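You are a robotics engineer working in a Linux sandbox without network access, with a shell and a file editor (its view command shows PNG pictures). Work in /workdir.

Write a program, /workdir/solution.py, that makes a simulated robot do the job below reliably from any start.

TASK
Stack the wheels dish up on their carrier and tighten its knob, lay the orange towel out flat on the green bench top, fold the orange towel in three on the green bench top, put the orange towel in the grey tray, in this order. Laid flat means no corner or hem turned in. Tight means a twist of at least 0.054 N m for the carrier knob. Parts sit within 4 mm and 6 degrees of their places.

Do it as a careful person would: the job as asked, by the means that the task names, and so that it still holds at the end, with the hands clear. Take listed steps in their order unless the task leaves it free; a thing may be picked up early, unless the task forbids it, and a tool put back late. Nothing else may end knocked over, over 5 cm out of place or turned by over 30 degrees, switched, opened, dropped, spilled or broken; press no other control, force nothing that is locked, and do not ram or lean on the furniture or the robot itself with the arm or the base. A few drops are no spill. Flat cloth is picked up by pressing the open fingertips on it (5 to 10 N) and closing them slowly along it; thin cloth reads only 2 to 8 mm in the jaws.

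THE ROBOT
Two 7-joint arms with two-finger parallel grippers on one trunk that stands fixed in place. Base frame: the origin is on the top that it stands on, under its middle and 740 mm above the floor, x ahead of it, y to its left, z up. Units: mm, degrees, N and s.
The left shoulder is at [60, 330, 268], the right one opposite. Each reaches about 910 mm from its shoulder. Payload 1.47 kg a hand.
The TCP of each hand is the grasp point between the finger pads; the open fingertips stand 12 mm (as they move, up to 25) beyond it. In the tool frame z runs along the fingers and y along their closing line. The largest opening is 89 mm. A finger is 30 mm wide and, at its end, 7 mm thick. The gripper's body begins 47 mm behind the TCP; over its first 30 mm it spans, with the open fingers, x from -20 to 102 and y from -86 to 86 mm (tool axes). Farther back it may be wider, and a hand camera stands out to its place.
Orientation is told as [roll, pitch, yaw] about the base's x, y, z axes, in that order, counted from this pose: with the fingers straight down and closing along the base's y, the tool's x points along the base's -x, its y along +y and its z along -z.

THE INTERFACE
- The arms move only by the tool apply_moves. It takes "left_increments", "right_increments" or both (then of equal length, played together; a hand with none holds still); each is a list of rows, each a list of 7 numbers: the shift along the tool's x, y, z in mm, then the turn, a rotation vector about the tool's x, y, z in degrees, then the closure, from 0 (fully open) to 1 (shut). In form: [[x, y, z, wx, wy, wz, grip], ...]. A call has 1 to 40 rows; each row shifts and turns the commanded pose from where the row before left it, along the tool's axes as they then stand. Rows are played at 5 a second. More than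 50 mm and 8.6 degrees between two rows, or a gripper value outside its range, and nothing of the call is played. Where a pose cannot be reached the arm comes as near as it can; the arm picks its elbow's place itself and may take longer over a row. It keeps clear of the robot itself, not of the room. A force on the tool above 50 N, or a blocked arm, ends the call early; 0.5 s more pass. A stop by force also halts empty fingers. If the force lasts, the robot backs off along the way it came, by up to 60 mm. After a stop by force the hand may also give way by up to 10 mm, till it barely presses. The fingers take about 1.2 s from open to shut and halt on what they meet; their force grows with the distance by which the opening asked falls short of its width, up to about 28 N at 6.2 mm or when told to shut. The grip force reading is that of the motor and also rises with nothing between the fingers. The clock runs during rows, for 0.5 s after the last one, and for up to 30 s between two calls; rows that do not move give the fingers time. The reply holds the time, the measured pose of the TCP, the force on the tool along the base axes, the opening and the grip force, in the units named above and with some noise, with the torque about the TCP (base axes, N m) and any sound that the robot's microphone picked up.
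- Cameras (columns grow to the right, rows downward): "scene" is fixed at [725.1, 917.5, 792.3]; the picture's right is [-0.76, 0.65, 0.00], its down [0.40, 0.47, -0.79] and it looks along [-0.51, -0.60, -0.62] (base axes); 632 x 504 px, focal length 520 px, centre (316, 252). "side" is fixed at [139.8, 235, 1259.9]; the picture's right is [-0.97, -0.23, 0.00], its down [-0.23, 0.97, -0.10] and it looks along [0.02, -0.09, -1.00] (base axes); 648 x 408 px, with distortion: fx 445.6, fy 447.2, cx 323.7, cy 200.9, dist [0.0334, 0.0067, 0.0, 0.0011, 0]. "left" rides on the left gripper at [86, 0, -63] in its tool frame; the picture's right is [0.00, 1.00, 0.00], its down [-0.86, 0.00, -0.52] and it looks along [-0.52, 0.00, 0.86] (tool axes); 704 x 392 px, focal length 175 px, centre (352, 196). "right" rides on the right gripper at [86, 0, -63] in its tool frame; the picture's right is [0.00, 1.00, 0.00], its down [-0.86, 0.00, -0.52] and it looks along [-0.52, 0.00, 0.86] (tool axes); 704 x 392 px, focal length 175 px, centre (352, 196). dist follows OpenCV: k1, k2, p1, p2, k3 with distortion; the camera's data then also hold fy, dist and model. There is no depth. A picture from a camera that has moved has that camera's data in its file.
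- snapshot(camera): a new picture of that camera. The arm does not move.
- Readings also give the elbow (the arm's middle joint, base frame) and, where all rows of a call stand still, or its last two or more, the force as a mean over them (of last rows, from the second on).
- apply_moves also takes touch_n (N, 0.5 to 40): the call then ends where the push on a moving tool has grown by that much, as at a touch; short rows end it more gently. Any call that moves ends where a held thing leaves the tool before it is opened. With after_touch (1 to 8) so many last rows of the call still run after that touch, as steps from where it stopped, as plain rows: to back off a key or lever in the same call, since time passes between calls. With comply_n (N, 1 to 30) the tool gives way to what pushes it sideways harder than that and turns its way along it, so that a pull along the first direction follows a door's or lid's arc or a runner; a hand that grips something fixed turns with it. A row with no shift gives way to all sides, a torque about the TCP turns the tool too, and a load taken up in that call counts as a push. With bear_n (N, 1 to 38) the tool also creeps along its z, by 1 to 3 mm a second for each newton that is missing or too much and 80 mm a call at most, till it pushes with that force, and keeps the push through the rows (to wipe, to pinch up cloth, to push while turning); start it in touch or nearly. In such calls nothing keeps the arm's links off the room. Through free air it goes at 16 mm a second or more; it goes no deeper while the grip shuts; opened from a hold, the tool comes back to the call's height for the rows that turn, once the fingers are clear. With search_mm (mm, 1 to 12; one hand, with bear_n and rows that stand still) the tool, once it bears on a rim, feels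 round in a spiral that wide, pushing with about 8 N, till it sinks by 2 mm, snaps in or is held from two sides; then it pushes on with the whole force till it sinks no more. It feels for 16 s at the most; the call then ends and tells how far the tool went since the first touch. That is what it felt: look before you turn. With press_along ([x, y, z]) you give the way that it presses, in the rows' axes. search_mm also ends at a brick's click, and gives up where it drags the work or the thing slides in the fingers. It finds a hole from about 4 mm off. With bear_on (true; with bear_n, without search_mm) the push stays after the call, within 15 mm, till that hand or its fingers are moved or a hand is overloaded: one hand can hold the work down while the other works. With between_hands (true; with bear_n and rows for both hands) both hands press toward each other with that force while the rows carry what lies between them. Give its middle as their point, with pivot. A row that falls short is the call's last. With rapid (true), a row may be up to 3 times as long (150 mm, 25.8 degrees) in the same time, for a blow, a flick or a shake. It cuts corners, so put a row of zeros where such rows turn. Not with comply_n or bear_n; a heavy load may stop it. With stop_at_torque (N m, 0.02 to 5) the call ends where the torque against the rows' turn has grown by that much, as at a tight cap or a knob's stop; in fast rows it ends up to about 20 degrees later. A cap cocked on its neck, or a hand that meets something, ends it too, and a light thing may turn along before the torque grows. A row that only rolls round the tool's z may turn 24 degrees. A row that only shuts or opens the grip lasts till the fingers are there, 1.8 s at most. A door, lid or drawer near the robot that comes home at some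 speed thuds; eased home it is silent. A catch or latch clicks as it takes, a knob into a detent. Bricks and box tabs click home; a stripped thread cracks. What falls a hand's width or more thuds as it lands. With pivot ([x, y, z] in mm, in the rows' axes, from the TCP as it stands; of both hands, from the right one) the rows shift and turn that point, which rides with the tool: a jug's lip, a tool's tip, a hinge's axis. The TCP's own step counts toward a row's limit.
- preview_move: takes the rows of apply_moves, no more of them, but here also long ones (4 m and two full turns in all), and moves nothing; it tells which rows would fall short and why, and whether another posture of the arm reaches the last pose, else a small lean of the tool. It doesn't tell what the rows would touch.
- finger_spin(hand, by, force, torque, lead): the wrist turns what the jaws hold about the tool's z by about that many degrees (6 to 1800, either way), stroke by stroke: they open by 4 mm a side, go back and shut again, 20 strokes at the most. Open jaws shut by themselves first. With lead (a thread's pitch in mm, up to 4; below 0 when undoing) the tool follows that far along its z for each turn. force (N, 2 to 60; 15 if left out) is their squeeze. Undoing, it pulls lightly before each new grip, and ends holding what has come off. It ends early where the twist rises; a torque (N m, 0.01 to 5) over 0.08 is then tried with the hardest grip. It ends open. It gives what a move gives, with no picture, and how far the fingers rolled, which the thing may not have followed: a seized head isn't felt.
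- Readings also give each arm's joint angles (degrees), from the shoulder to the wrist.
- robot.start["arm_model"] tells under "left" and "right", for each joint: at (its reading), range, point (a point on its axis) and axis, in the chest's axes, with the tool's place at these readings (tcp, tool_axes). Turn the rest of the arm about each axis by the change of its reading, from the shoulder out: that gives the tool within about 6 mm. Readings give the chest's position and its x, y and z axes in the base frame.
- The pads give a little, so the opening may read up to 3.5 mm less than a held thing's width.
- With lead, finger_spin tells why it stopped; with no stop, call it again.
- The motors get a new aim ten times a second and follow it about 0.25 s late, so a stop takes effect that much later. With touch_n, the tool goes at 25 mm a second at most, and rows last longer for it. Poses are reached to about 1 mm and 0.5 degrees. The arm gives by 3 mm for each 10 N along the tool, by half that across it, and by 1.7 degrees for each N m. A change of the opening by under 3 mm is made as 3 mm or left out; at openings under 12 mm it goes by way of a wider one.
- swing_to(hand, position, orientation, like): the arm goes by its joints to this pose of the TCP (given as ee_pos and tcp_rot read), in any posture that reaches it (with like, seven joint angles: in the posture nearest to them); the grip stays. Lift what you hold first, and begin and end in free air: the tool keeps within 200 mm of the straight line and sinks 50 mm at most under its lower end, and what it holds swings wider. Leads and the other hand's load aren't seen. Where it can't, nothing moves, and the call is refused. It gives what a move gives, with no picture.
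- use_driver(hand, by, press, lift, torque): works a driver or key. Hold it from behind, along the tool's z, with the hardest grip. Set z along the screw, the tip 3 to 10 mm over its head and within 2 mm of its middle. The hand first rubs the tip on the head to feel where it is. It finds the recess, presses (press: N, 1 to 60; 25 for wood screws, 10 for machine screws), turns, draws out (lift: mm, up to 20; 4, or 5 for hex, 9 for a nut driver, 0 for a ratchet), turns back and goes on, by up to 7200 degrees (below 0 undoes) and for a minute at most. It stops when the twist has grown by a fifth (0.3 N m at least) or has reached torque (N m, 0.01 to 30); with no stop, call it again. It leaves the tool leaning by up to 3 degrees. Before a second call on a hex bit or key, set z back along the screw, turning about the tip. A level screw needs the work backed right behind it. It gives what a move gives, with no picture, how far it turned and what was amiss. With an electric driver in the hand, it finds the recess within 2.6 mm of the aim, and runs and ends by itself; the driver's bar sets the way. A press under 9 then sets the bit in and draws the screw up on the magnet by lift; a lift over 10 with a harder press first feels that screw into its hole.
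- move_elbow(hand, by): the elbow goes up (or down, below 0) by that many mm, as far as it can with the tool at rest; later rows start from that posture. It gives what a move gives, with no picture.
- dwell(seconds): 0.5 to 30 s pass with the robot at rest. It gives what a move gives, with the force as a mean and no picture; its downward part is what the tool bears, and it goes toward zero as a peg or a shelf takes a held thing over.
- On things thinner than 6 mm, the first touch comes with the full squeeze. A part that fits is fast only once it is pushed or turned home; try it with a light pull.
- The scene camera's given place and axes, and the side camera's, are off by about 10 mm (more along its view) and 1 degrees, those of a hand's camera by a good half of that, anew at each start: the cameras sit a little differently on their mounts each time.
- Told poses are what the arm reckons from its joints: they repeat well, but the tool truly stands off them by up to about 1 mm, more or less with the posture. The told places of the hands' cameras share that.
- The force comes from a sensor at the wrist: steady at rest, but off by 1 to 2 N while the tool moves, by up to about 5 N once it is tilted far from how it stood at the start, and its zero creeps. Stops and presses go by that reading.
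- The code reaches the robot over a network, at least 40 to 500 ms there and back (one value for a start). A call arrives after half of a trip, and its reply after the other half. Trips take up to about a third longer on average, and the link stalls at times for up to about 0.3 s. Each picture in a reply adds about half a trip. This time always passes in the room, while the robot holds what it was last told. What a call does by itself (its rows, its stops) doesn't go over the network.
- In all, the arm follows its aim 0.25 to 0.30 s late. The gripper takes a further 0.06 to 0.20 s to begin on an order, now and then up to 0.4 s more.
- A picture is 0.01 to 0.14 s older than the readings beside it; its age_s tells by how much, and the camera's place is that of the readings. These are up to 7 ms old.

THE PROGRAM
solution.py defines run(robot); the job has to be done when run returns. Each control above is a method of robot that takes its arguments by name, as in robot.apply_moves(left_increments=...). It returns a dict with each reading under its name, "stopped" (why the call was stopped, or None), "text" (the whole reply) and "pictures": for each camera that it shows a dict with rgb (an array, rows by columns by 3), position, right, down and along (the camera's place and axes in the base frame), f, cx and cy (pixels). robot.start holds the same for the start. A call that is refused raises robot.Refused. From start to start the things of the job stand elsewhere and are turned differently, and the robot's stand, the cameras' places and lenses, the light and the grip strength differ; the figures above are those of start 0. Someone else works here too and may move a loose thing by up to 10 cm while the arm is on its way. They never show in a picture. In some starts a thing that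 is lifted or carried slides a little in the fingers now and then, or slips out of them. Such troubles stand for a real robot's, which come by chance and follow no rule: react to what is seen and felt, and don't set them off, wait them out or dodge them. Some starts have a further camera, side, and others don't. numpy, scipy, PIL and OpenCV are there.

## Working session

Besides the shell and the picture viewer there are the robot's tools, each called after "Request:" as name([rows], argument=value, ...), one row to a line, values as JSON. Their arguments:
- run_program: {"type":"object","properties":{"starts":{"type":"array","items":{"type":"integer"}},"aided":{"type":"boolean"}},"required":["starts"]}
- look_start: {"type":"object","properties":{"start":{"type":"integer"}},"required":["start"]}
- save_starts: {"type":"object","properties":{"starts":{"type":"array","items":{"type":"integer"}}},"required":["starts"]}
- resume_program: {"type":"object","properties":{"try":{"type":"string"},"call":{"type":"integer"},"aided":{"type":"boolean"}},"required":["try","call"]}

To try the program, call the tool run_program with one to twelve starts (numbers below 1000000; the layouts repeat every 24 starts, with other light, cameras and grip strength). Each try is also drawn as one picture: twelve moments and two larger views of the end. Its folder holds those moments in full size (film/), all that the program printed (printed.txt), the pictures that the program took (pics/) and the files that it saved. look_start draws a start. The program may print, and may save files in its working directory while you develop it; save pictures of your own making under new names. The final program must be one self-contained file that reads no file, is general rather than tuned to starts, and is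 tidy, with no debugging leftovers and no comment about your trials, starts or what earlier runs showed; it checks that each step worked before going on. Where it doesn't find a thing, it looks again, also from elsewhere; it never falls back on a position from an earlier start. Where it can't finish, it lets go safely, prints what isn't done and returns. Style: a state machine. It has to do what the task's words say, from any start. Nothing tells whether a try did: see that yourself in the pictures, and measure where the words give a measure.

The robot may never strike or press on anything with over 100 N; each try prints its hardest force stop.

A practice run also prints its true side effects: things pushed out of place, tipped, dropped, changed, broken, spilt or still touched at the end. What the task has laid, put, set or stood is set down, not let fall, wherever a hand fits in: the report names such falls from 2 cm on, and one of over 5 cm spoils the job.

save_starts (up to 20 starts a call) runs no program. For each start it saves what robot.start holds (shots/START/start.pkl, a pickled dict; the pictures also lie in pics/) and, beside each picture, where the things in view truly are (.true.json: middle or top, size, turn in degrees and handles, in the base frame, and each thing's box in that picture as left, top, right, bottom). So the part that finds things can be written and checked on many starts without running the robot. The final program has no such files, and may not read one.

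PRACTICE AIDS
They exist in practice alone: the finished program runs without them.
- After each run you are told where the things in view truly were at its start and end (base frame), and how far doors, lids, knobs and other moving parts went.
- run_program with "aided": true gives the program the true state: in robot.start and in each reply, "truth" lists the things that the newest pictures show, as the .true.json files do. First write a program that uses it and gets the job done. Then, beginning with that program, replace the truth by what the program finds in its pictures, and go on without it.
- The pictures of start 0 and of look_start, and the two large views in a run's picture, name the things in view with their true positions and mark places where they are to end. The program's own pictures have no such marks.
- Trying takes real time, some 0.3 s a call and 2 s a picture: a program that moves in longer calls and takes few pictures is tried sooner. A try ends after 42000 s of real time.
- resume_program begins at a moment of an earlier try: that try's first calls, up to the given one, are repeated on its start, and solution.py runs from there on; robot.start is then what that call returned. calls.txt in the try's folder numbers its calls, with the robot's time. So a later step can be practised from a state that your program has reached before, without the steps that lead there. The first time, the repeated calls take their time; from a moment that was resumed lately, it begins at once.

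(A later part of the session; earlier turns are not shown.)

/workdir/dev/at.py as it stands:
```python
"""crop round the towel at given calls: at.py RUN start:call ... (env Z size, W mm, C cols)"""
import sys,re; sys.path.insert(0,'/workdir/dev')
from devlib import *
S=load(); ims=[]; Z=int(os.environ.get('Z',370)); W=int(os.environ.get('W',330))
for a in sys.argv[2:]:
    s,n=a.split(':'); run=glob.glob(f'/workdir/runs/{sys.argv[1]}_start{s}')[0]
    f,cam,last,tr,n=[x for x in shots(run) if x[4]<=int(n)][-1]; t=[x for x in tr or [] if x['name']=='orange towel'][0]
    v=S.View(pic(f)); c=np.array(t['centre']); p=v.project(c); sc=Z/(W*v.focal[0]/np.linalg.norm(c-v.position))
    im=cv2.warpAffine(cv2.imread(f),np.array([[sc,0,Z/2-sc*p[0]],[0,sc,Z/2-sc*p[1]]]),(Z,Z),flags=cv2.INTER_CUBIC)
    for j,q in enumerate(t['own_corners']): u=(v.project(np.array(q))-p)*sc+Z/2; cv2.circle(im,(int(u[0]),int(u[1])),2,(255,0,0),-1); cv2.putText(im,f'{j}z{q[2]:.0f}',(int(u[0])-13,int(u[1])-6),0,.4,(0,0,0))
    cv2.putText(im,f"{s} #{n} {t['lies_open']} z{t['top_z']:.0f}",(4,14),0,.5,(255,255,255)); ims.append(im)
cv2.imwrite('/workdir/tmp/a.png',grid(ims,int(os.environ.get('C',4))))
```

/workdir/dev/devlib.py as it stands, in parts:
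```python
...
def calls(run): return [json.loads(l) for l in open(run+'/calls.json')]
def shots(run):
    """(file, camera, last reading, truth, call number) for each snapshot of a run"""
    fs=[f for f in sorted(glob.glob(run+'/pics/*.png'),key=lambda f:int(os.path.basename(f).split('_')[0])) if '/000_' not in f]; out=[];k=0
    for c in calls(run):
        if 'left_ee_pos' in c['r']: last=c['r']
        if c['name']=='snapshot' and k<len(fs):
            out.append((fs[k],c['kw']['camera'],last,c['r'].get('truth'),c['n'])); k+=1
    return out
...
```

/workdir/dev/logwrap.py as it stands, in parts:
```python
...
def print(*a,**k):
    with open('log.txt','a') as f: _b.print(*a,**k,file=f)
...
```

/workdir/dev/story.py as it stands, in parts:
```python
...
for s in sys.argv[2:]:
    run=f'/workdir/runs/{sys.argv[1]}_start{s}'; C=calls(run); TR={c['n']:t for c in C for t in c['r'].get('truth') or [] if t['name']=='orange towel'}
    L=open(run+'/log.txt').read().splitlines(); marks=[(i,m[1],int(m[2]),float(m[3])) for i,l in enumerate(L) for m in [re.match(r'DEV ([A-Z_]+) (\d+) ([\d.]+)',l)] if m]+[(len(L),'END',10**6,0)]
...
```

```bash
cd /workdir; cat dev/show.py | head -30; python3 dev/show.py 008_start3 208 234 lrj | cut -c1-330; python3 - <<'E'
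import sys; sys.path.insert(0,'dev')
from devlib import *
for r in sorted(glob.glob('runs/008*')):
    for c in calls(r):
        s=c['r'].get('stopped')
        if s and ('force on' in s or 'blocked' in s): print(r,c['n'],c['name'],s[:330])
E
```

```text
import sys; sys.path.insert(0,'/workdir/dev')
from devlib import *
run=glob.glob('/workdir/runs/'+sys.argv[1])[0]; a,b=int(sys.argv[2]),int(sys.argv[3]); hs=sys.argv[4] if len(sys.argv)>4 else 'lr'; J='j' in hs
I=lambda v:'['+' '.join('%.0f'%x for x in v)+']'
F=lambda v:'['+' '.join('%.1f'%x for x in v)+']'
for c in calls(run):
    if not a<=c['n']<=b: continue
    r=c['r']; kw={k:(len(v) if 'incr' in k else v) for k,v in c['kw'].items()}; kw=' '.join(f"{k.replace('_increments','')}={v}" for k,v in kw.items())
    if c['name']=='snapshot':
        print(c['n'],'snap',kw,[ (t['name'][-7:],I(t['centre']),t.get('tilt'),t.get('yaw')) for t in r.get('truth',[]) if 'centre' in t and 'tray' not in t['name'] and 'towel' not in t['name']] if 't' in hs else '',
              [([I(p) for p in t['own_corners']],t['lies_open'],t['top_z']) for t in r.get('truth',[]) if 'towel' in t['name']] if 'c' in hs else ''); continue
    o=f"{c['n']} t={r['clock']:.0f} {c['name'][:6]} {kw}"
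    for h in('left','right'):
        if h[0] in hs and (h in kw or c['name']!='apply_moves'): o+=f" |{h[0]} {F(r[h+'_ee_pos'])} {I(r[h+'_tcp_rot'])} w{r[h+'_gripper_width']}"+(f" J{I(r[h+'_joint angles'])} E{I(r[h+'_elbow'])}" if J else f" F{F(r[h+'_contact_force'])} Tz{r[h+'_wrist_torque'][2]} g{r[h+'_finger_force']:.0f}")
    print(o,(r['stopped'] or '')[:70], '; '.join(l[:200] for l in r['text'].split('\n') if not l.startswith(('left_','right_','chest','clock','stopped','hardest','stops so')) and 'joints allow' not in l))
208 t=502 apply_ left=16 right=16 |l [452.0 -9.6 33.4] [0 0 -153] w2.4 J[36 26 4 118 -3 36 70] E[199 222 508] |r [254.9 55.4 33.9] [0 -0 -64] w2.9 J[65 14 -2 137 1 30 -54] E[112 -222 541]  
209 snap camera=left  
210 snap camera=right  
211 snap camera=scene  
212 t=507 apply_ left=10 right=10 |l [466.9 33.7 102.9] [0 0 -153] w16.5 J[32 16 4 120 -1 45 64] E[167 259 536] |r [268.7 98.3 104.0] [0 -0 -64] w15.6 J[64 11 -0 125 -0 44 -52] E[107 -233 545]  
213 t=510 apply_ left=5 rapid=True |l [366.9 3.2 214.4] [0 -0 -124] w16.5 J[39 -4 8 123 1 60 102] E[82 303 564]  left hand out of reach, approached as far as the arm can: row 4 (row 4: the arm would meet the other arm; short by 38.0 mm and 7.0 degrees)
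214 t=512 apply_ right=15 rapid=True |r [306.1 74.5 110.4] [0 -0 -71] w15.6 J[114 18 -57 125 21 47 -65] E[53 -204 538]  right hand out of reach, approached as far as the arm can: row 1 (row 1: the arm would meet the other arm; short by 22.0 mm and 4.0 degrees)
215 t=514 apply_ left=2 |l [368.8 2.7 213.8] [0 -0 -124] w38.7 J[39 -3 8 123 1 60 102] E[84 302 563]  
216 t=516 apply_ right=5 |r [303.4 75.9 125.9] [0 -2 -71] w39.6 J[117 17 -60 124 18 50 -63] E[49 -210 540]  right hand out of reach, approached as far as the arm can: row 3 (row 3: the arm would meet the other arm; short by 15.0 mm and 0.0 degrees)
217 t=517 apply_ left=4 right=4 rapid=True |l [370.3 1.0 218.3] [-0 -0 -124] w58.1 J[39 -2 8 121 1 61 102] E[86 300 563] |r [301.5 77.9 125.9] [1 -2 -71] w57.2 J[118 18 -60 123 17 50 -62] E[47 -208 539] stopped in row 1 (left hand): the arm was blocked (hand on the other a left hand out of reach, approached as far as the arm can
218 t=519 apply_ left=2 |l [370.2 0.1 219.0] [-1 -0 -124] w81.6 J[39 -2 8 121 1 62 102] E[88 299 563]  
219 t=520 apply_ right=4 |r [298.9 77.8 131.6] [1 -3 -70] w88.9 J[119 17 -61 123 15 51 -60] E[46 -211 540]  right hand out of reach, approached as far as the arm can: row 2 (row 2: the arm would meet the other arm; short by 6.0 mm and 0.0 degrees)
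220 t=521 apply_ left=10 right=10 rapid=True |l [389.2 22.6 228.3] [-2 1 -131] w88.9 J[37 -2 6 119 -1 65 93] E[89 301 563] |r [300.2 85.0 137.5] [0 -6 -70] w88.9 J[118 20 -60 119 15 55 -60] E[42 -199 535] stopped in row 2 (right hand): the force on the tool passed its limit  right hand out of reach, approached as far as the arm 
221 t=522 apply_ left=2 |l [386.2 20.4 227.8] [-1 1 -131] w88.9 J[37 -2 7 120 -1 64 93] E[88 301 563]  
222 t=524 apply_ right=3 |r [297.9 86.3 156.1] [0 -5 -70] w88.9 J[119 17 -61 118 13 58 -59] E[46 -210 540]  right hand out of reach, approached as far as the arm can: row 3 (row 3: the arm would meet the other arm; short by 19.0 mm and 0.0 degrees)
223 t=527 apply_ left=6 right=6 rapid=True |l [423.3 85.2 238.3] [-2 0 -136] w88.9 J[127 -40 -75 118 -40 80 110] E[208 444 500] |r [305.3 74.5 171.5] [2 -6 -78] w88.9 J[123 15 -66 118 9 59 -49] E[49 -224 546] stopped in row 3 (right hand): the force on the tool passed its limit  
224 t=528 apply_ left=2 |l [422.9 82.5 235.4] [-2 0 -135] w88.9 J[128 -39 -76 117 -39 79 110] E[208 439 502]  
225 t=530 apply_ right=2 |r [303.8 70.5 173.3] [-0 -7 -77] w88.9 J[121 16 -64 116 10 62 -51] E[49 -219 544]  
226 t=531 apply_ left=3 right=3 rapid=True |l [436.6 214.7 260.4] [-2 0 -122] w88.9 J[102 -48 -64 123 -42 87 112] E[149 517 482] |r [325.2 11.7 218.9] [4 -4 -135] w88.9 J[130 -10 -73 121 -14 68 19] E[123 -327 559]  
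227 t=533 move_e hand=left by=250 |l [436.5 214.1 260.9] [-2 0 -122] w88.9 J[65 -20 -42 126 -14 72 88] E[65 403 557] |r [325.0 11.8 219.0] [4 -4 -135] w88.9 J[130 -10 -73 120 -14 68 19] E[123 -326 559]  left hand out of reach, approached as far as the arm can: row 1
228 t=535 apply_ left=2 right=2 rapid=True |l [423.3 295.0 277.3] [-1 0 -113] w88.9 J[56 -30 -42 129 -20 76 91] E[28 441 542] |r [332.8 -27.7 248.8] [5 -1 -174] w88.9 J[115 -19 -59 122 -19 74 58] E[130 -376 554]  
229 t=537 move_e hand=left by=250 |l [423.3 294.7 277.3] [-1 0 -113] w88.9 J[28 -22 -19 129 -8 73 80] E[11 376 558] |r [332.9 -27.6 248.8] [5 -1 -173] w88.9 J[115 -19 -59 122 -19 74 58] E[130 -376 554]  left hand out of reach, approached as far as the arm can: row 1
230 t=538 apply_ left=4 right=4 rapid=True |l [350.1 422.2 310.9] [-0 -0 -94] w88.9 J[16 -38 -24 133 -15 83 84] E[-73 389 528] |r [336.1 -101.9 309.7] [2 2 110] w88.9 J[90 -29 -39 123 -18 84 128] E[93 -437 544]  
231 t=540 move_e hand=left by=250 |l [350.6 421.9 310.8] [-0 0 -94] w88.9 J[8 -36 -19 134 -11 82 80] E[-70 365 533] |r [336.3 -101.8 308.7] [2 2 110] w88.9 J[90 -29 -39 123 -18 83 128] E[93 -436 544]  left hand out of reach, approached as far as the arm can: row 1
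232 t=541 apply_ left=1 right=1 rapid=True |l [326.0 445.6 319.3] [-0 0 -89] w88.9 J[5 -40 -20 134 -13 85 81] E[-88 360 524] |r [335.1 -119.1 324.2] [2 2 90] w88.9 J[84 -31 -36 123 -17 86 145] E[79 -446 541]  
233 t=542 move_e hand=left by=250 |l [326.2 445.1 319.0] [-1 0 -90] w88.9 J[-6 -38 -12 134 -8 84 76] E[-80 327 531] |r [335.1 -118.6 324.3] [2 2 91] w88.9 J[84 -31 -36 123 -17 86 144] E[79 -445 542]  left hand out of reach, approached as far as the arm can: row 1
234 t=543 apply_ left=1 right=1 rapid=True |l [326.2 445.2 319.2] [-0 0 -90] w88.9 J[-6 -38 -12 134 -8 84 76] E[-80 327 531] |r [335.1 -118.6 324.3] [2 2 91] w88.9 J[84 -31 -36 123 -17 86 144] E[79 -445 542]  
runs/008_start0 39 apply_moves stopped in row 4 (left hand): the force on the tool changed by as much as was asked; the commanded pose now lies on the row's line, as far along as the tool got
runs/008_start0 54 apply_moves stopped in row 4 (left hand): the force on the tool changed by as much as was asked; the commanded pose now lies on the row's line, as far along as the tool got
runs/008_start0 56 apply_moves stopped in row 4 (left hand): the force on the tool changed by as much as was asked; the commanded pose now lies on the row's line, as far along as the tool got
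runs/008_start0 71 apply_moves stopped in row 6 (left hand): the force on the tool changed by as much as was asked; the commanded pose now lies on the row's line, as far along as the tool got
runs/008_start0 85 apply_moves stopped in row 10 (left hand): the force on the tool changed by as much as was asked; the commanded pose now lies on the row's line, as far along as the tool got
runs/008_start0 101 apply_moves stopped in row 10 (left hand): the force on the tool changed by as much as was asked; the commanded pose now lies on the row's line, as far along as the tool got
runs/008_start0 103 apply_moves stopped in row 3 (left hand): the force on the tool changed by as much as was asked; the commanded pose now lies on the row's line, as far along as the tool got
runs/008_start0 118 apply_moves stopped in row 9 (left hand): the force on the tool changed by as much as was asked; the commanded pose now lies on the row's line, as far along as the tool got
runs/008_start0 160 apply_moves stopped in row 24 (right hand): the force on the tool changed by as much as was asked; the commanded pose now lies on the row's line, as far along as the tool got
runs/008_start0 173 apply_moves stopped in row 8 (right hand): the force on the tool changed by as much as was asked; the commanded pose now lies on the row's line, as far along as the tool got
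runs/008_start0 218 apply_moves stopped in row 6 (right hand): the force on the tool changed by as much as was asked; the commanded pose now lies on the row's line, as far along as the tool got
runs/008_start0 289 apply_moves stopped in row 5 (left hand): the force on the tool changed by as much as was asked; the commanded pose now lies on the row's line, as far along as the tool got
runs/008_start0 312 apply_moves stopped in row 8 (left hand): the force on the tool changed by as much as was asked; the commanded pose now lies on the row's line, as far along as the tool got
runs/008_start0 315 apply_moves stopped in row 33 (left hand): the force on the tool changed by as much as was asked; the commanded pose now lies on the row's line, as far along as the tool got
runs/008_start0 339 apply_moves stopped in row 7 (right hand): the force on the tool changed by as much as was asked; the commanded pose now lies on the row's line, as far along as the tool got
runs/008_start0 388 apply_moves stopped in row 8 (left hand): the force on the tool changed by as much as was asked; the commanded pose now lies on the row's line, as far along as the tool got
runs/008_start1 37 apply_moves stopped in row 4 (left hand): the force on the tool changed by as much as was asked; the commanded pose now lies on the row's line, as far along as the tool got
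runs/008_start1 53 apply_moves stopped in row 4 (left hand): the force on the tool changed by as much as was asked; the commanded pose now lies on the row's line, as far along as the tool got
runs/008_start1 73 apply_moves stopped in row 4 (left hand): the force on the tool changed by as much as was asked; the commanded pose now lies on the row's line, as far along as the tool got
runs/008_start1 91 apply_moves stopped in row 4 (left hand): the force on the tool changed by as much as was asked; the commanded pose now lies on the row's line, as far along as the tool got
runs/008_start1 104 apply_moves stopped in row 7 (left hand): the force on the tool changed by as much as was asked; the commanded pose now lies on the row's line, as far along as the tool got
runs/008_start1 119 apply_moves stopped in row 9 (left hand): the force on the tool changed by as much as was asked; the commanded pose now lies on the row's line, as far along as the tool got
runs/008_start1 159 apply_moves stopped in row 20 (left hand): the force on the tool changed by as much as was asked; the commanded pose now lies on the row's line, as far along as the tool got
runs/008_start1 181 apply_moves stopped in row 5 (left hand): the force on the tool changed by as much as was asked; the commanded pose now lies on the row's line, as far along as the tool got
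runs/008_start1 193 apply_moves stopped in row 5 (right hand): the force on the tool changed by as much as was asked; the commanded pose now lies on the row's line, as far along as the tool got
runs/008_start1 220 apply_moves stopped in row 7 (left hand): the force on the tool changed by as much as was asked; the commanded pose now lies on the row's line, as far along as the tool got
runs/008_start1 279 apply_moves stopped in row 8 (right hand): the force on the tool changed by as much as was asked; the commanded pose now lies on the row's line, as far along as the tool got
runs/008_start1 294 apply_moves stopped in row 31 (left hand): the force on the tool changed by as much as was asked; the commanded pose now lies on the row's line, as far along as the tool got
runs/008_start1 368 apply_moves stopped in row 5 (left hand): the force on the tool changed by as much as was asked; the commanded pose now lies on the row's line, as far along as the tool got
runs/008_start14 37 apply_moves stopped in row 5 (left hand): the force on the tool changed by as much as was asked; the commanded pose now lies on the row's line, as far along as the tool got
runs/008_start14 52 apply_moves stopped in row 10 (left hand): the force on the tool changed by as much as was asked; the commanded pose now lies on the row's line, as far along as the tool got
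runs/008_start14 55 apply_moves stopped in row 4 (left hand): the force on the tool changed by as much as was asked; the commanded pose now lies on the row's line, as far along as the tool got
runs/008_start14 71 apply_moves stopped in row 4 (left hand): the force on the tool changed by as much as was asked; the commanded pose now lies on the row's line, as far along as the tool got
runs/008_start14 85 apply_moves stopped in row 10 (left hand): the force on the tool changed by as much as was asked; the commanded pose now lies on the row's line, as far along as the tool got
runs/008_start14 87 apply_moves stopped in row 4 (left hand): the force on the tool changed by as much as was asked; the commanded pose now lies on the row's line, as far along as the tool got
runs/008_start14 102 apply_moves stopped in row 8 (left hand): the force on the tool changed by as much as was asked; the commanded pose now lies on the row's line, as far along as the tool got
runs/008_start14 143 apply_moves stopped in row 10 (left hand): the force on the tool changed by as much as was asked; the commanded pose now lies on the row's line, as far along as the tool got
runs/008_start14 173 apply_moves stopped in row 5 (left hand): the force on the tool changed by as much as was asked; the commanded pose now lies on the row's line, as far along as the tool got
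runs/008_start14 200 apply_moves stopped in row 5 (left hand): the force on the tool changed by as much as was asked; the commanded pose now lies on the row's line, as far along as the tool got
runs/008_start14 233 apply_moves stopped in row 5 (left hand): the force on the tool changed by as much as was asked; the commanded pose now lies on the row's line, as far along as the tool got
runs/008_start14 247 apply_moves stopped in row 6 (right hand): the force on the tool changed by as much as was asked; the commanded pose now lies on the row's line, as far along as the tool got
runs/008_start15 41 apply_moves stopped in row 4 (left hand): the force on the tool changed by as much as was asked; the commanded pose now lies on the row's line, as far along as the tool got
runs/008_start15 55 apply_moves stopped in row 10 (left hand): the force on the tool changed by as much as was asked; the commanded pose now lies on the row's line, as far along as the tool got
< truncated lines 86-123 >
...ow's line, as far along as the tool got
runs/008_start18 391 apply_moves stopped in row 7 (right hand): the force on the tool changed by as much as was asked; the commanded pose now lies on the row's line, as far along as the tool got
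runs/008_start18 405 apply_moves stopped in row 7 (left hand): the force on the tool changed by as much as was asked; the commanded pose now lies on the row's line, as far along as the tool got
runs/008_start2 37 apply_moves stopped in row 5 (left hand): the force on the tool changed by as much as was asked; the commanded pose now lies on the row's line, as far along as the tool got
runs/008_start2 54 apply_moves stopped in row 4 (left hand): the force on the tool changed by as much as was asked; the commanded pose now lies on the row's line, as far along as the tool got
runs/008_start2 90 apply_moves stopped in row 4 (right hand): the force on the tool changed by as much as was asked; the commanded pose now lies on the row's line, as far along as the tool got
runs/008_start2 105 apply_moves stopped in row 9 (right hand): the force on the tool changed by as much as was asked; the commanded pose now lies on the row's line, as far along as the tool got
runs/008_start2 149 apply_moves stopped in row 13 (right hand): the force on the tool changed by as much as was asked; the commanded pose now lies on the row's line, as far along as the tool got
runs/008_start2 206 apply_moves stopped in row 5 (left hand): the force on the tool changed by as much as was asked; the commanded pose now lies on the row's line, as far along as the tool got
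runs/008_start2 249 apply_moves stopped in row 4 (left hand): the force on the tool changed by as much as was asked; the commanded pose now lies on the row's line, as far along as the tool got
runs/008_start2 394 apply_moves stopped in row 13 (left hand): the force on the tool changed by as much as was asked; the commanded pose now lies on the row's line, as far along as the tool got
runs/008_start2 414 apply_moves stopped in row 11 (left hand): the force on the tool changed by as much as was asked; the commanded pose now lies on the row's line, as far along as the tool got
runs/008_start3 38 apply_moves stopped in row 4 (right hand): the force on the tool changed by as much as was asked; the commanded pose now lies on the row's line, as far along as the tool got
runs/008_start3 56 apply_moves stopped in row 4 (right hand): the force on the tool changed by as much as was asked; the commanded pose now lies on the row's line, as far along as the tool got
runs/008_start3 71 apply_moves stopped in row 6 (right hand): the force on the tool changed by as much as was asked; the commanded pose now lies on the row's line, as far along as the tool got
runs/008_start3 87 apply_moves stopped in row 4 (right hand): the force on the tool changed by as much as was asked; the commanded pose now lies on the row's line, as far along as the tool got
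runs/008_start3 103 apply_moves stopped in row 4 (right hand): the force on the tool changed by as much as was asked; the commanded pose now lies on the row's line, as far along as the tool got
runs/008_start3 122 apply_moves stopped in row 7 (right hand): the force on the tool changed by as much as was asked; the commanded pose now lies on the row's line, as far along as the tool got
runs/008_start3 162 apply_moves stopped in row 7 (right hand): the force on the tool changed by as much as was asked; the commanded pose now lies on the row's line, as far along as the tool got
runs/008_start3 177 apply_moves stopped in row 7 (right hand): the force on the tool changed by as much as was asked; the commanded pose now lies on the row's line, as far along as the tool got
runs/008_start3 217 apply_moves stopped in row 1 (left hand): the arm was blocked (hand on the other arm); the commanded pose is now the measured one
runs/008_start3 220 apply_moves stopped in row 2 (right hand): the force on the tool passed its limit at 50 N (the readings are from after the stop); the commanded pose is now the measured one
runs/008_start3 223 apply_moves stopped in row 3 (right hand): the force on the tool passed its limit at 92 N (the readings are from after the stop) (hand on the other arm); the commanded pose is now the measured one
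runs/008_start3 289 apply_moves stopped in row 6 (left hand): the force on the tool changed by as much as was asked; the commanded pose now lies on the row's line, as far along as the tool got
runs/008_start3 304 apply_moves stopped in row 7 (right hand): the force on the tool changed by as much as was asked; the commanded pose now lies on the row's line, as far along as the tool got
runs/008_start4 37 apply_moves stopped in row 5 (left hand): the force on the tool changed by as much as was asked; the commanded pose now lies on the row's line, as far along as the tool got
runs/008_start4 53 apply_moves stopped in row 5 (left hand): the force on the tool changed by as much as was asked; the commanded pose now lies on the row's line, as far along as the tool got
runs/008_start4 69 apply_moves stopped in row 4 (left hand): the force on the tool changed by as much as was asked; the commanded pose now lies on the row's line, as far along as the tool got
runs/008_start4 71 apply_moves stopped in row 4 (left hand): the force on the tool changed by as much as was asked; the commanded pose now lies on the row's line, as far along as the tool got
runs/008_start4 87 apply_moves stopped in row 4 (left hand): the force on the tool changed by as much as was asked; the commanded pose now lies on the row's line, as far along as the tool got
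runs/008_start4 102 apply_moves stopped in row 7 (left hand): the force on the tool changed by as much as was asked; the commanded pose now lies on the row's line, as far along as the tool got
runs/008_start4 143 apply_moves stopped in row 12 (left hand): the force on the tool changed by as much as was asked; the commanded pose now lies on the row's line, as far along as the tool got
runs/008_start4 165 apply_moves stopped in row 6 (right hand): the force on the tool changed by as much as was asked; the commanded pose now lies on the row's line, as far along as the tool got
runs/008_start4 194 apply_moves stopped in row 4 (left hand): the force on the tool changed by as much as was asked; the commanded pose now lies on the row's line, as far along as the tool got
runs/008_start4 260 apply_moves stopped in row 5 (right hand): the force on the tool changed by as much as was asked; the commanded pose now lies on the row's line, as far along as the tool got
runs/008_start4 308 apply_moves stopped in row 7 (left hand): the force on the tool changed by as much as was asked; the commanded pose now lies on the row's line, as far along as the tool got
runs/008_start4 322 apply_moves stopped in row 4 (right hand): the force on the tool changed by as much as was asked; the commanded pose now lies on the row's line, as far along as the tool got
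runs/008_start4 353 apply_moves stopped in row 6 (left hand): the force on the tool changed by as much as was asked; the commanded pose now lies on the row's line, as far along as the tool got
runs/008_start4 390 apply_moves stopped in row 3 (left hand): the arm was blocked (arm near the other arm); the commanded pose is now the measured one
runs/008_start4 415 apply_moves stopped in row 5 (left hand): the force on the tool changed by as much as was asked; the commanded pose now lies on the row's line, as far along as the tool got
runs/008_start6 43 apply_moves stopped in row 10 (left hand): the force on the tool changed by as much as was asked; the commanded pose now lies on the row's line, as far along as the tool got
runs/008_start6 46 apply_moves stopped in row 4 (left hand): the force on the tool changed by as much as was asked; the commanded pose now lies on the row's line, as far along as the tool got
runs/008_start6 62 apply_moves stopped in row 4 (left hand): the force on the tool changed by as much as was asked; the commanded pose now lies on the row's line, as far along as the tool got
runs/008_start6 78 apply_moves stopped in row 4 (left hand): the force on the tool changed by as much as was asked; the commanded pose now lies on the row's line, as far along as the tool got
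runs/008_start6 94 apply_moves stopped in row 4 (left hand): the force on the tool changed by as much as was asked; the commanded pose now lies on the row's line, as far along as the tool got
runs/008_start6 110 apply_moves stopped in row 9 (left hand): the force on the tool changed by as much as was asked; the commanded pose now lies on the row's line, as far along as the tool got
runs/008_start6 151 apply_moves stopped in row 11 (right hand): the force on the tool changed by as much as was asked; the commanded pose now lies on the row's line, as far along as the tool got
runs/008_start6 210 apply_moves stopped in row 6 (left hand): the force on the tool changed by as much as was asked; the commanded pose now lies on the row's line, as far along as the tool got
runs/008_start6 248 apply_moves stopped in row 6 (right hand): the force on the tool changed by as much as was asked; the commanded pose now lies on the row's line, as far along as the tool got
runs/008_start6 308 apply_moves stopped in row 5 (left hand): the force on the tool changed by as much as was asked; the commanded pose now lies on the row's line, as far along as the tool got
runs/008_start6 323 apply_moves stopped in row 6 (left hand): the force on the tool changed by as much as was asked; the commanded pose now lies on the row's line, as far along as the tool got
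runs/008_start6 349 apply_moves stopped in row 4 (right hand): the force on the tool changed by as much as was asked; the commanded pose now lies on the row's line, as far along as the tool got
runs/008_start6 380 apply_moves stopped in row 5 (right hand): the force on the tool changed by as much as was asked; the commanded pose now lies on the row's line, as far along as the tool got
runs/008_start6 403 apply_moves stopped in row 6 (right hand): the force on the tool changed by as much as was asked; the commanded pose now lies on the row's line, as far along as the tool got
runs/008_start7 41 apply_moves stopped in row 4 (left hand): the force on the tool changed by as much as was asked; the commanded pose now lies on the row's line, as far along as the tool got
runs/008_start7 78 apply_moves stopped in row 4 (left hand): the force on the tool changed by as much as was asked; the commanded pose now lies on the row's line, as far along as the tool got
runs/008_start7 94 apply_moves stopped in row 4 (left hand): the force on the tool changed by as much as was asked; the commanded pose now lies on the row's line, as far along as the tool got
runs/008_start7 131 apply_moves stopped in row 4 (left hand): the force on the tool changed by as much as was asked; the commanded pose now lies on the row's line, as far along as the tool got
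runs/008_start7 146 apply_moves stopped in row 7 (left hand): the force on the tool changed by as much as was asked; the commanded pose now lies on the row's line, as far along as the tool got
runs/008_start7 189 apply_moves stopped in row 10 (right hand): the force on the tool changed by as much as was asked; the commanded pose now lies on the row's line, as far along as the tool got
runs/008_start7 220 apply_moves stopped in row 26 (right hand): the force on the tool changed by as much as was asked; the commanded pose now lies on the row's line, as far along as the tool got
runs/008_start7 243 apply_moves stopped in row 5 (left hand): the force on the tool changed by as much as was asked; the commanded pose now lies on the row's line, as far along as the tool got
runs/008_start7 268 apply_moves stopped in row 9 (right hand): the force on the tool changed by as much as was asked; the commanded pose now lies on the row's line, as far along as the tool got
runs/008_start7 284 apply_moves stopped in row 6 (left hand): the force on the tool changed by as much as was asked; the commanded pose now lies on the row's line, as far along as the tool got
runs/008_start7 317 apply_moves stopped in row 5 (right hand): the force on the tool changed by as much as was asked; the commanded pose now lies on the row's line, as far along as the tool got
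runs/008_start7 341 apply_moves stopped in row 6 (right hand): the force on the tool changed by as much as was asked; the commanded pose now lies on the row's line, as far along as the tool got
runs/008_start9 44 apply_moves stopped in row 7 (left hand): the force on the tool changed by as much as was asked; the commanded pose now lies on the row's line, as far along as the tool got
runs/008_start9 60 apply_moves stopped in row 4 (left hand): the force on the tool changed by as much as was asked; the commanded pose now lies on the row's line, as far along as the tool got
runs/008_start9 76 apply_moves stopped in row 4 (left hand): the force on the tool changed by as much as was asked; the commanded pose now lies on the row's line, as far along as the tool got
runs/008_start9 92 apply_moves stopped in row 4 (left hand): the force on the tool changed by as much as was asked; the commanded pose now lies on the row's line, as far along as the tool got
runs/008_start9 133 apply_moves stopped in row 5 (left hand): the force on the tool changed by as much as was asked; the commanded pose now lies on the row's line, as far along as the tool got
runs/008_start9 150 apply_moves stopped in row 9 (left hand): the force on the tool changed by as much as was asked; the commanded pose now lies on the row's line, as far along as the tool got
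runs/008_start9 207 apply_moves stopped in row 13 (left hand): the force on the tool changed by as much as was asked; the commanded pose now lies on the row's line, as far along as the tool got
runs/008_start9 240 apply_moves stopped in row 8 (left hand): the force on the tool changed by as much as was asked; the commanded pose now lies on the row's line, as far along as the tool got
runs/008_start9 256 apply_moves stopped in row 10 (right hand): the force on the tool changed by as much as was asked; the commanded pose now lies on the row's line, as far along as the tool got
runs/008_start9 306 apply_moves stopped in row 11 (left hand): the force on the tool changed by as much as was asked; the commanded pose now lies on the row's line, as far along as the tool got
runs/008_start9 323 apply_moves stopped in row 7 (left hand): the force on the tool changed by as much as was asked; the commanded pose now lies on the row's line, as far along as the tool got
runs/008_start9 455 apply_moves stopped in row 16 (right hand): the force on the tool changed by as much as was asked; the commanded pose now lies on the row's line, as far along as the tool got
```

```bash
cd /workdir; Z=270 W=340 C=6 python3 dev/at.py 008 17:411 17:426 9:396 14:284 14:297 2:350  17:255 17:275 18:379 2:296 1:253 1:268  9:433 0:282 4:299 15:267 3:251 3:266  6:296 15:417 9:451 9:458 14:327 14:343
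```

```text
(no output)
```

View /workdir/tmp/a.png

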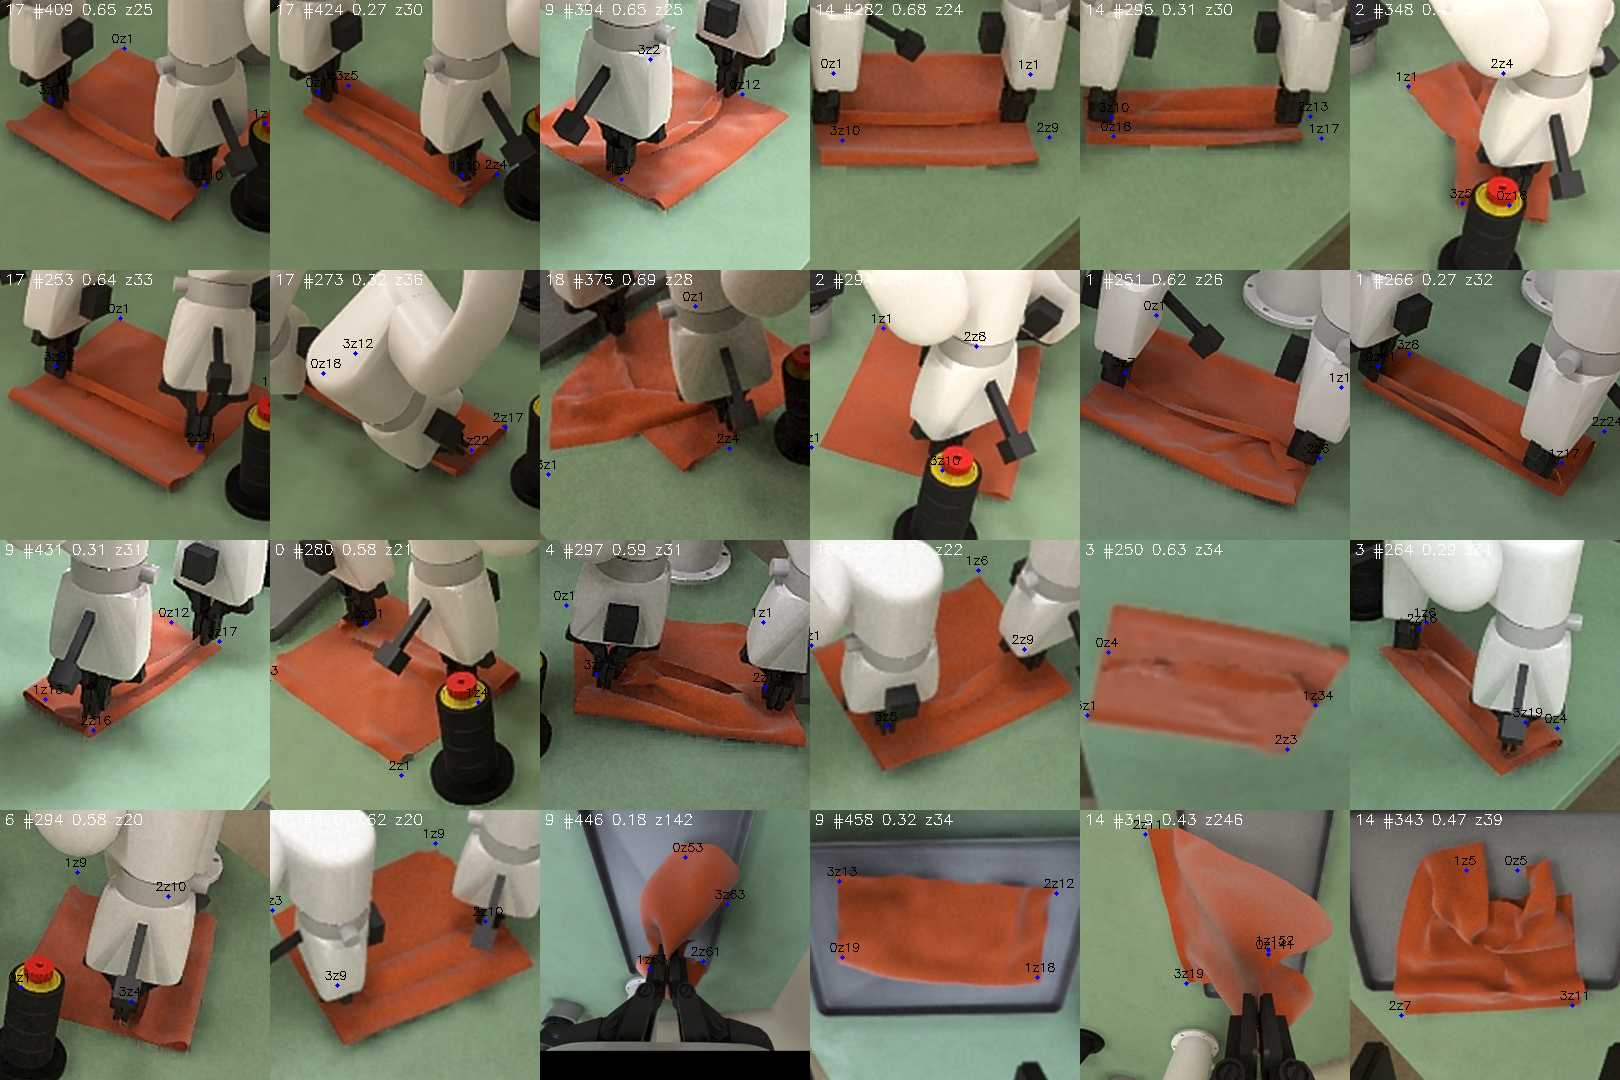

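```bash
cd /workdir; python3 - <<'E'
s=open('dev/at.py').read()
s=s.replace("[x for x in shots(run) if x[4]<=int(n)][-1];","[x for x in shots(run) if x[4]>=int(n[:-1])][0] if n[-1]=='+' else [x for x in shots(run) if x[4]<=int(n)][-1];")
open('dev/at.py','w').write(s)
s=open('dev/story.py').read()
s=s.replace("for c in C for t in","for c in C if c['name']=='snapshot' for t in")
open('dev/story.py','w').write(s)
E
Z=300 W=340 C=5 python3 dev/at.py 008 17:411+ 17:426+ 9:396+ 14:284+ 14:297+   17:255+ 17:275+ 2:296+ 1:253+ 1:268+  9:433+ 0:282+ 15:267+ 3:266+ 15:417+
```

```text
(no output)
```

View /workdir/tmp/a.png

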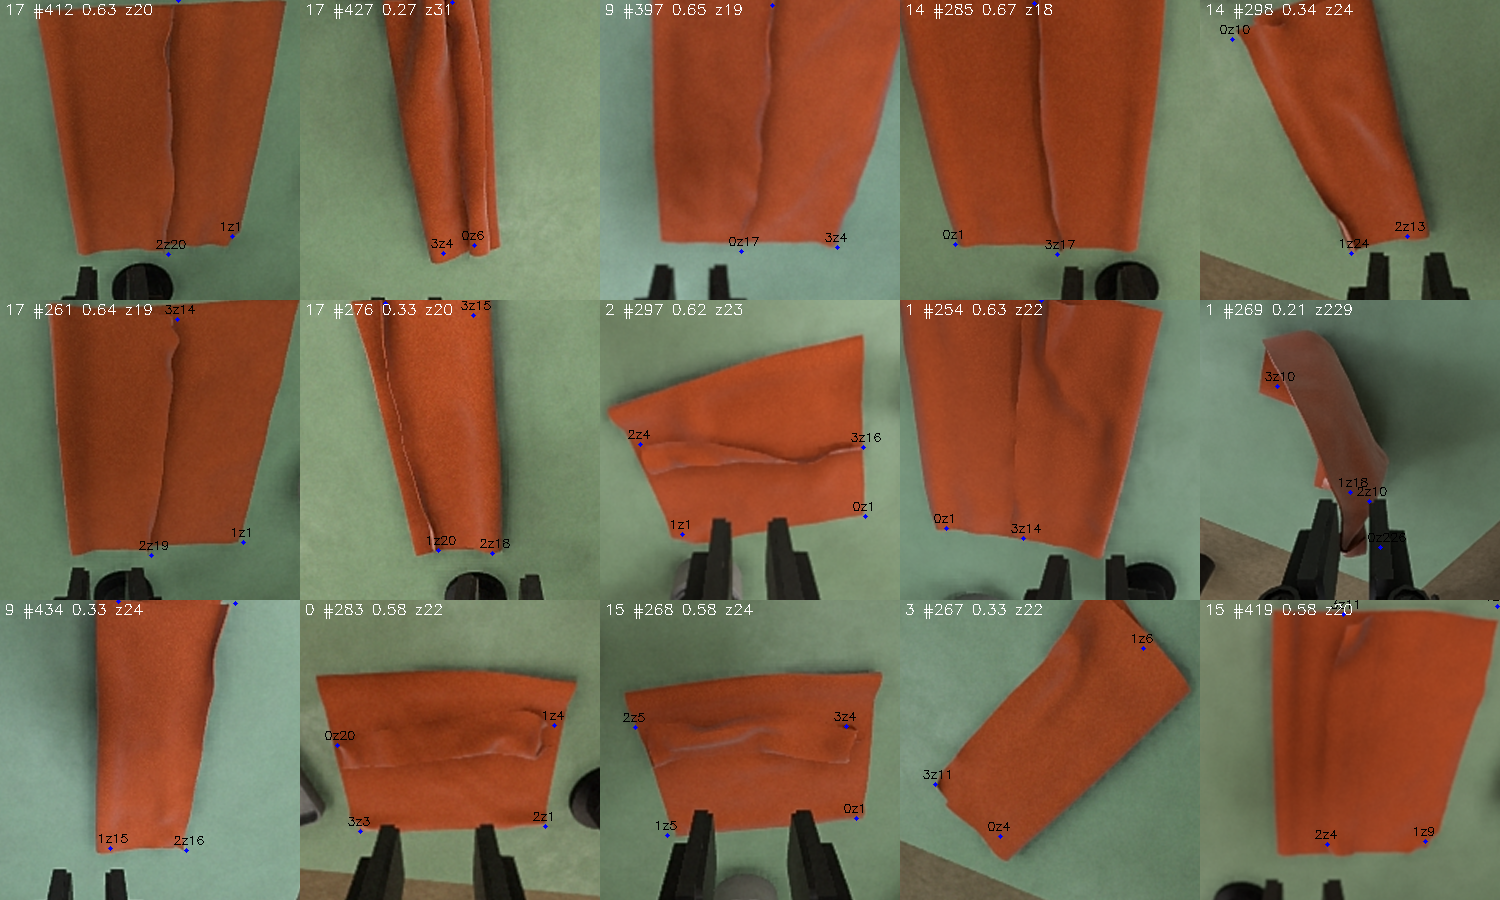

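```bash
cd /workdir; wc -l src/* dev/*.py dev/*.sh; ls runs | tail -15
```

```text
   465 src/a_core.py
   396 src/b_vision.py
   206 src/c_cell.py
   298 src/d_wheels.py
   228 src/e_cloth.py
   266 src/f_towel.py
    74 src/z_run.py
    12 dev/at.py
    63 dev/base0.py
    14 dev/brief.py
    29 dev/devlib.py
    30 dev/dry.py
    19 dev/dryx.py
    19 dev/e1.py
    31 dev/e2.py
    63 dev/e3.py
    14 dev/ear.py
     8 dev/ed.py
    16 dev/fake.py
    46 dev/fakebot.py
    20 dev/logwrap.py
    11 dev/mont.py
    18 dev/ops.py
    11 dev/pinch.py
    10 dev/short.py
    15 dev/show.py
    13 dev/spin.py
    29 dev/story.py
    16 dev/stowpics.py
    25 dev/tops.py
    23 dev/x6.py
    51 dev/x7.py
    66 dev/x8.py
    10 dev/zoom.py
     5 dev/build.sh
     3 dev/dryall.sh
  2623 total
007_start64
007_start80
007_start88
008_start0
008_start1
008_start14
008_start15
008_start17
008_start18
008_start2
008_start3
008_start4
008_start6
008_start7
008_start9
```

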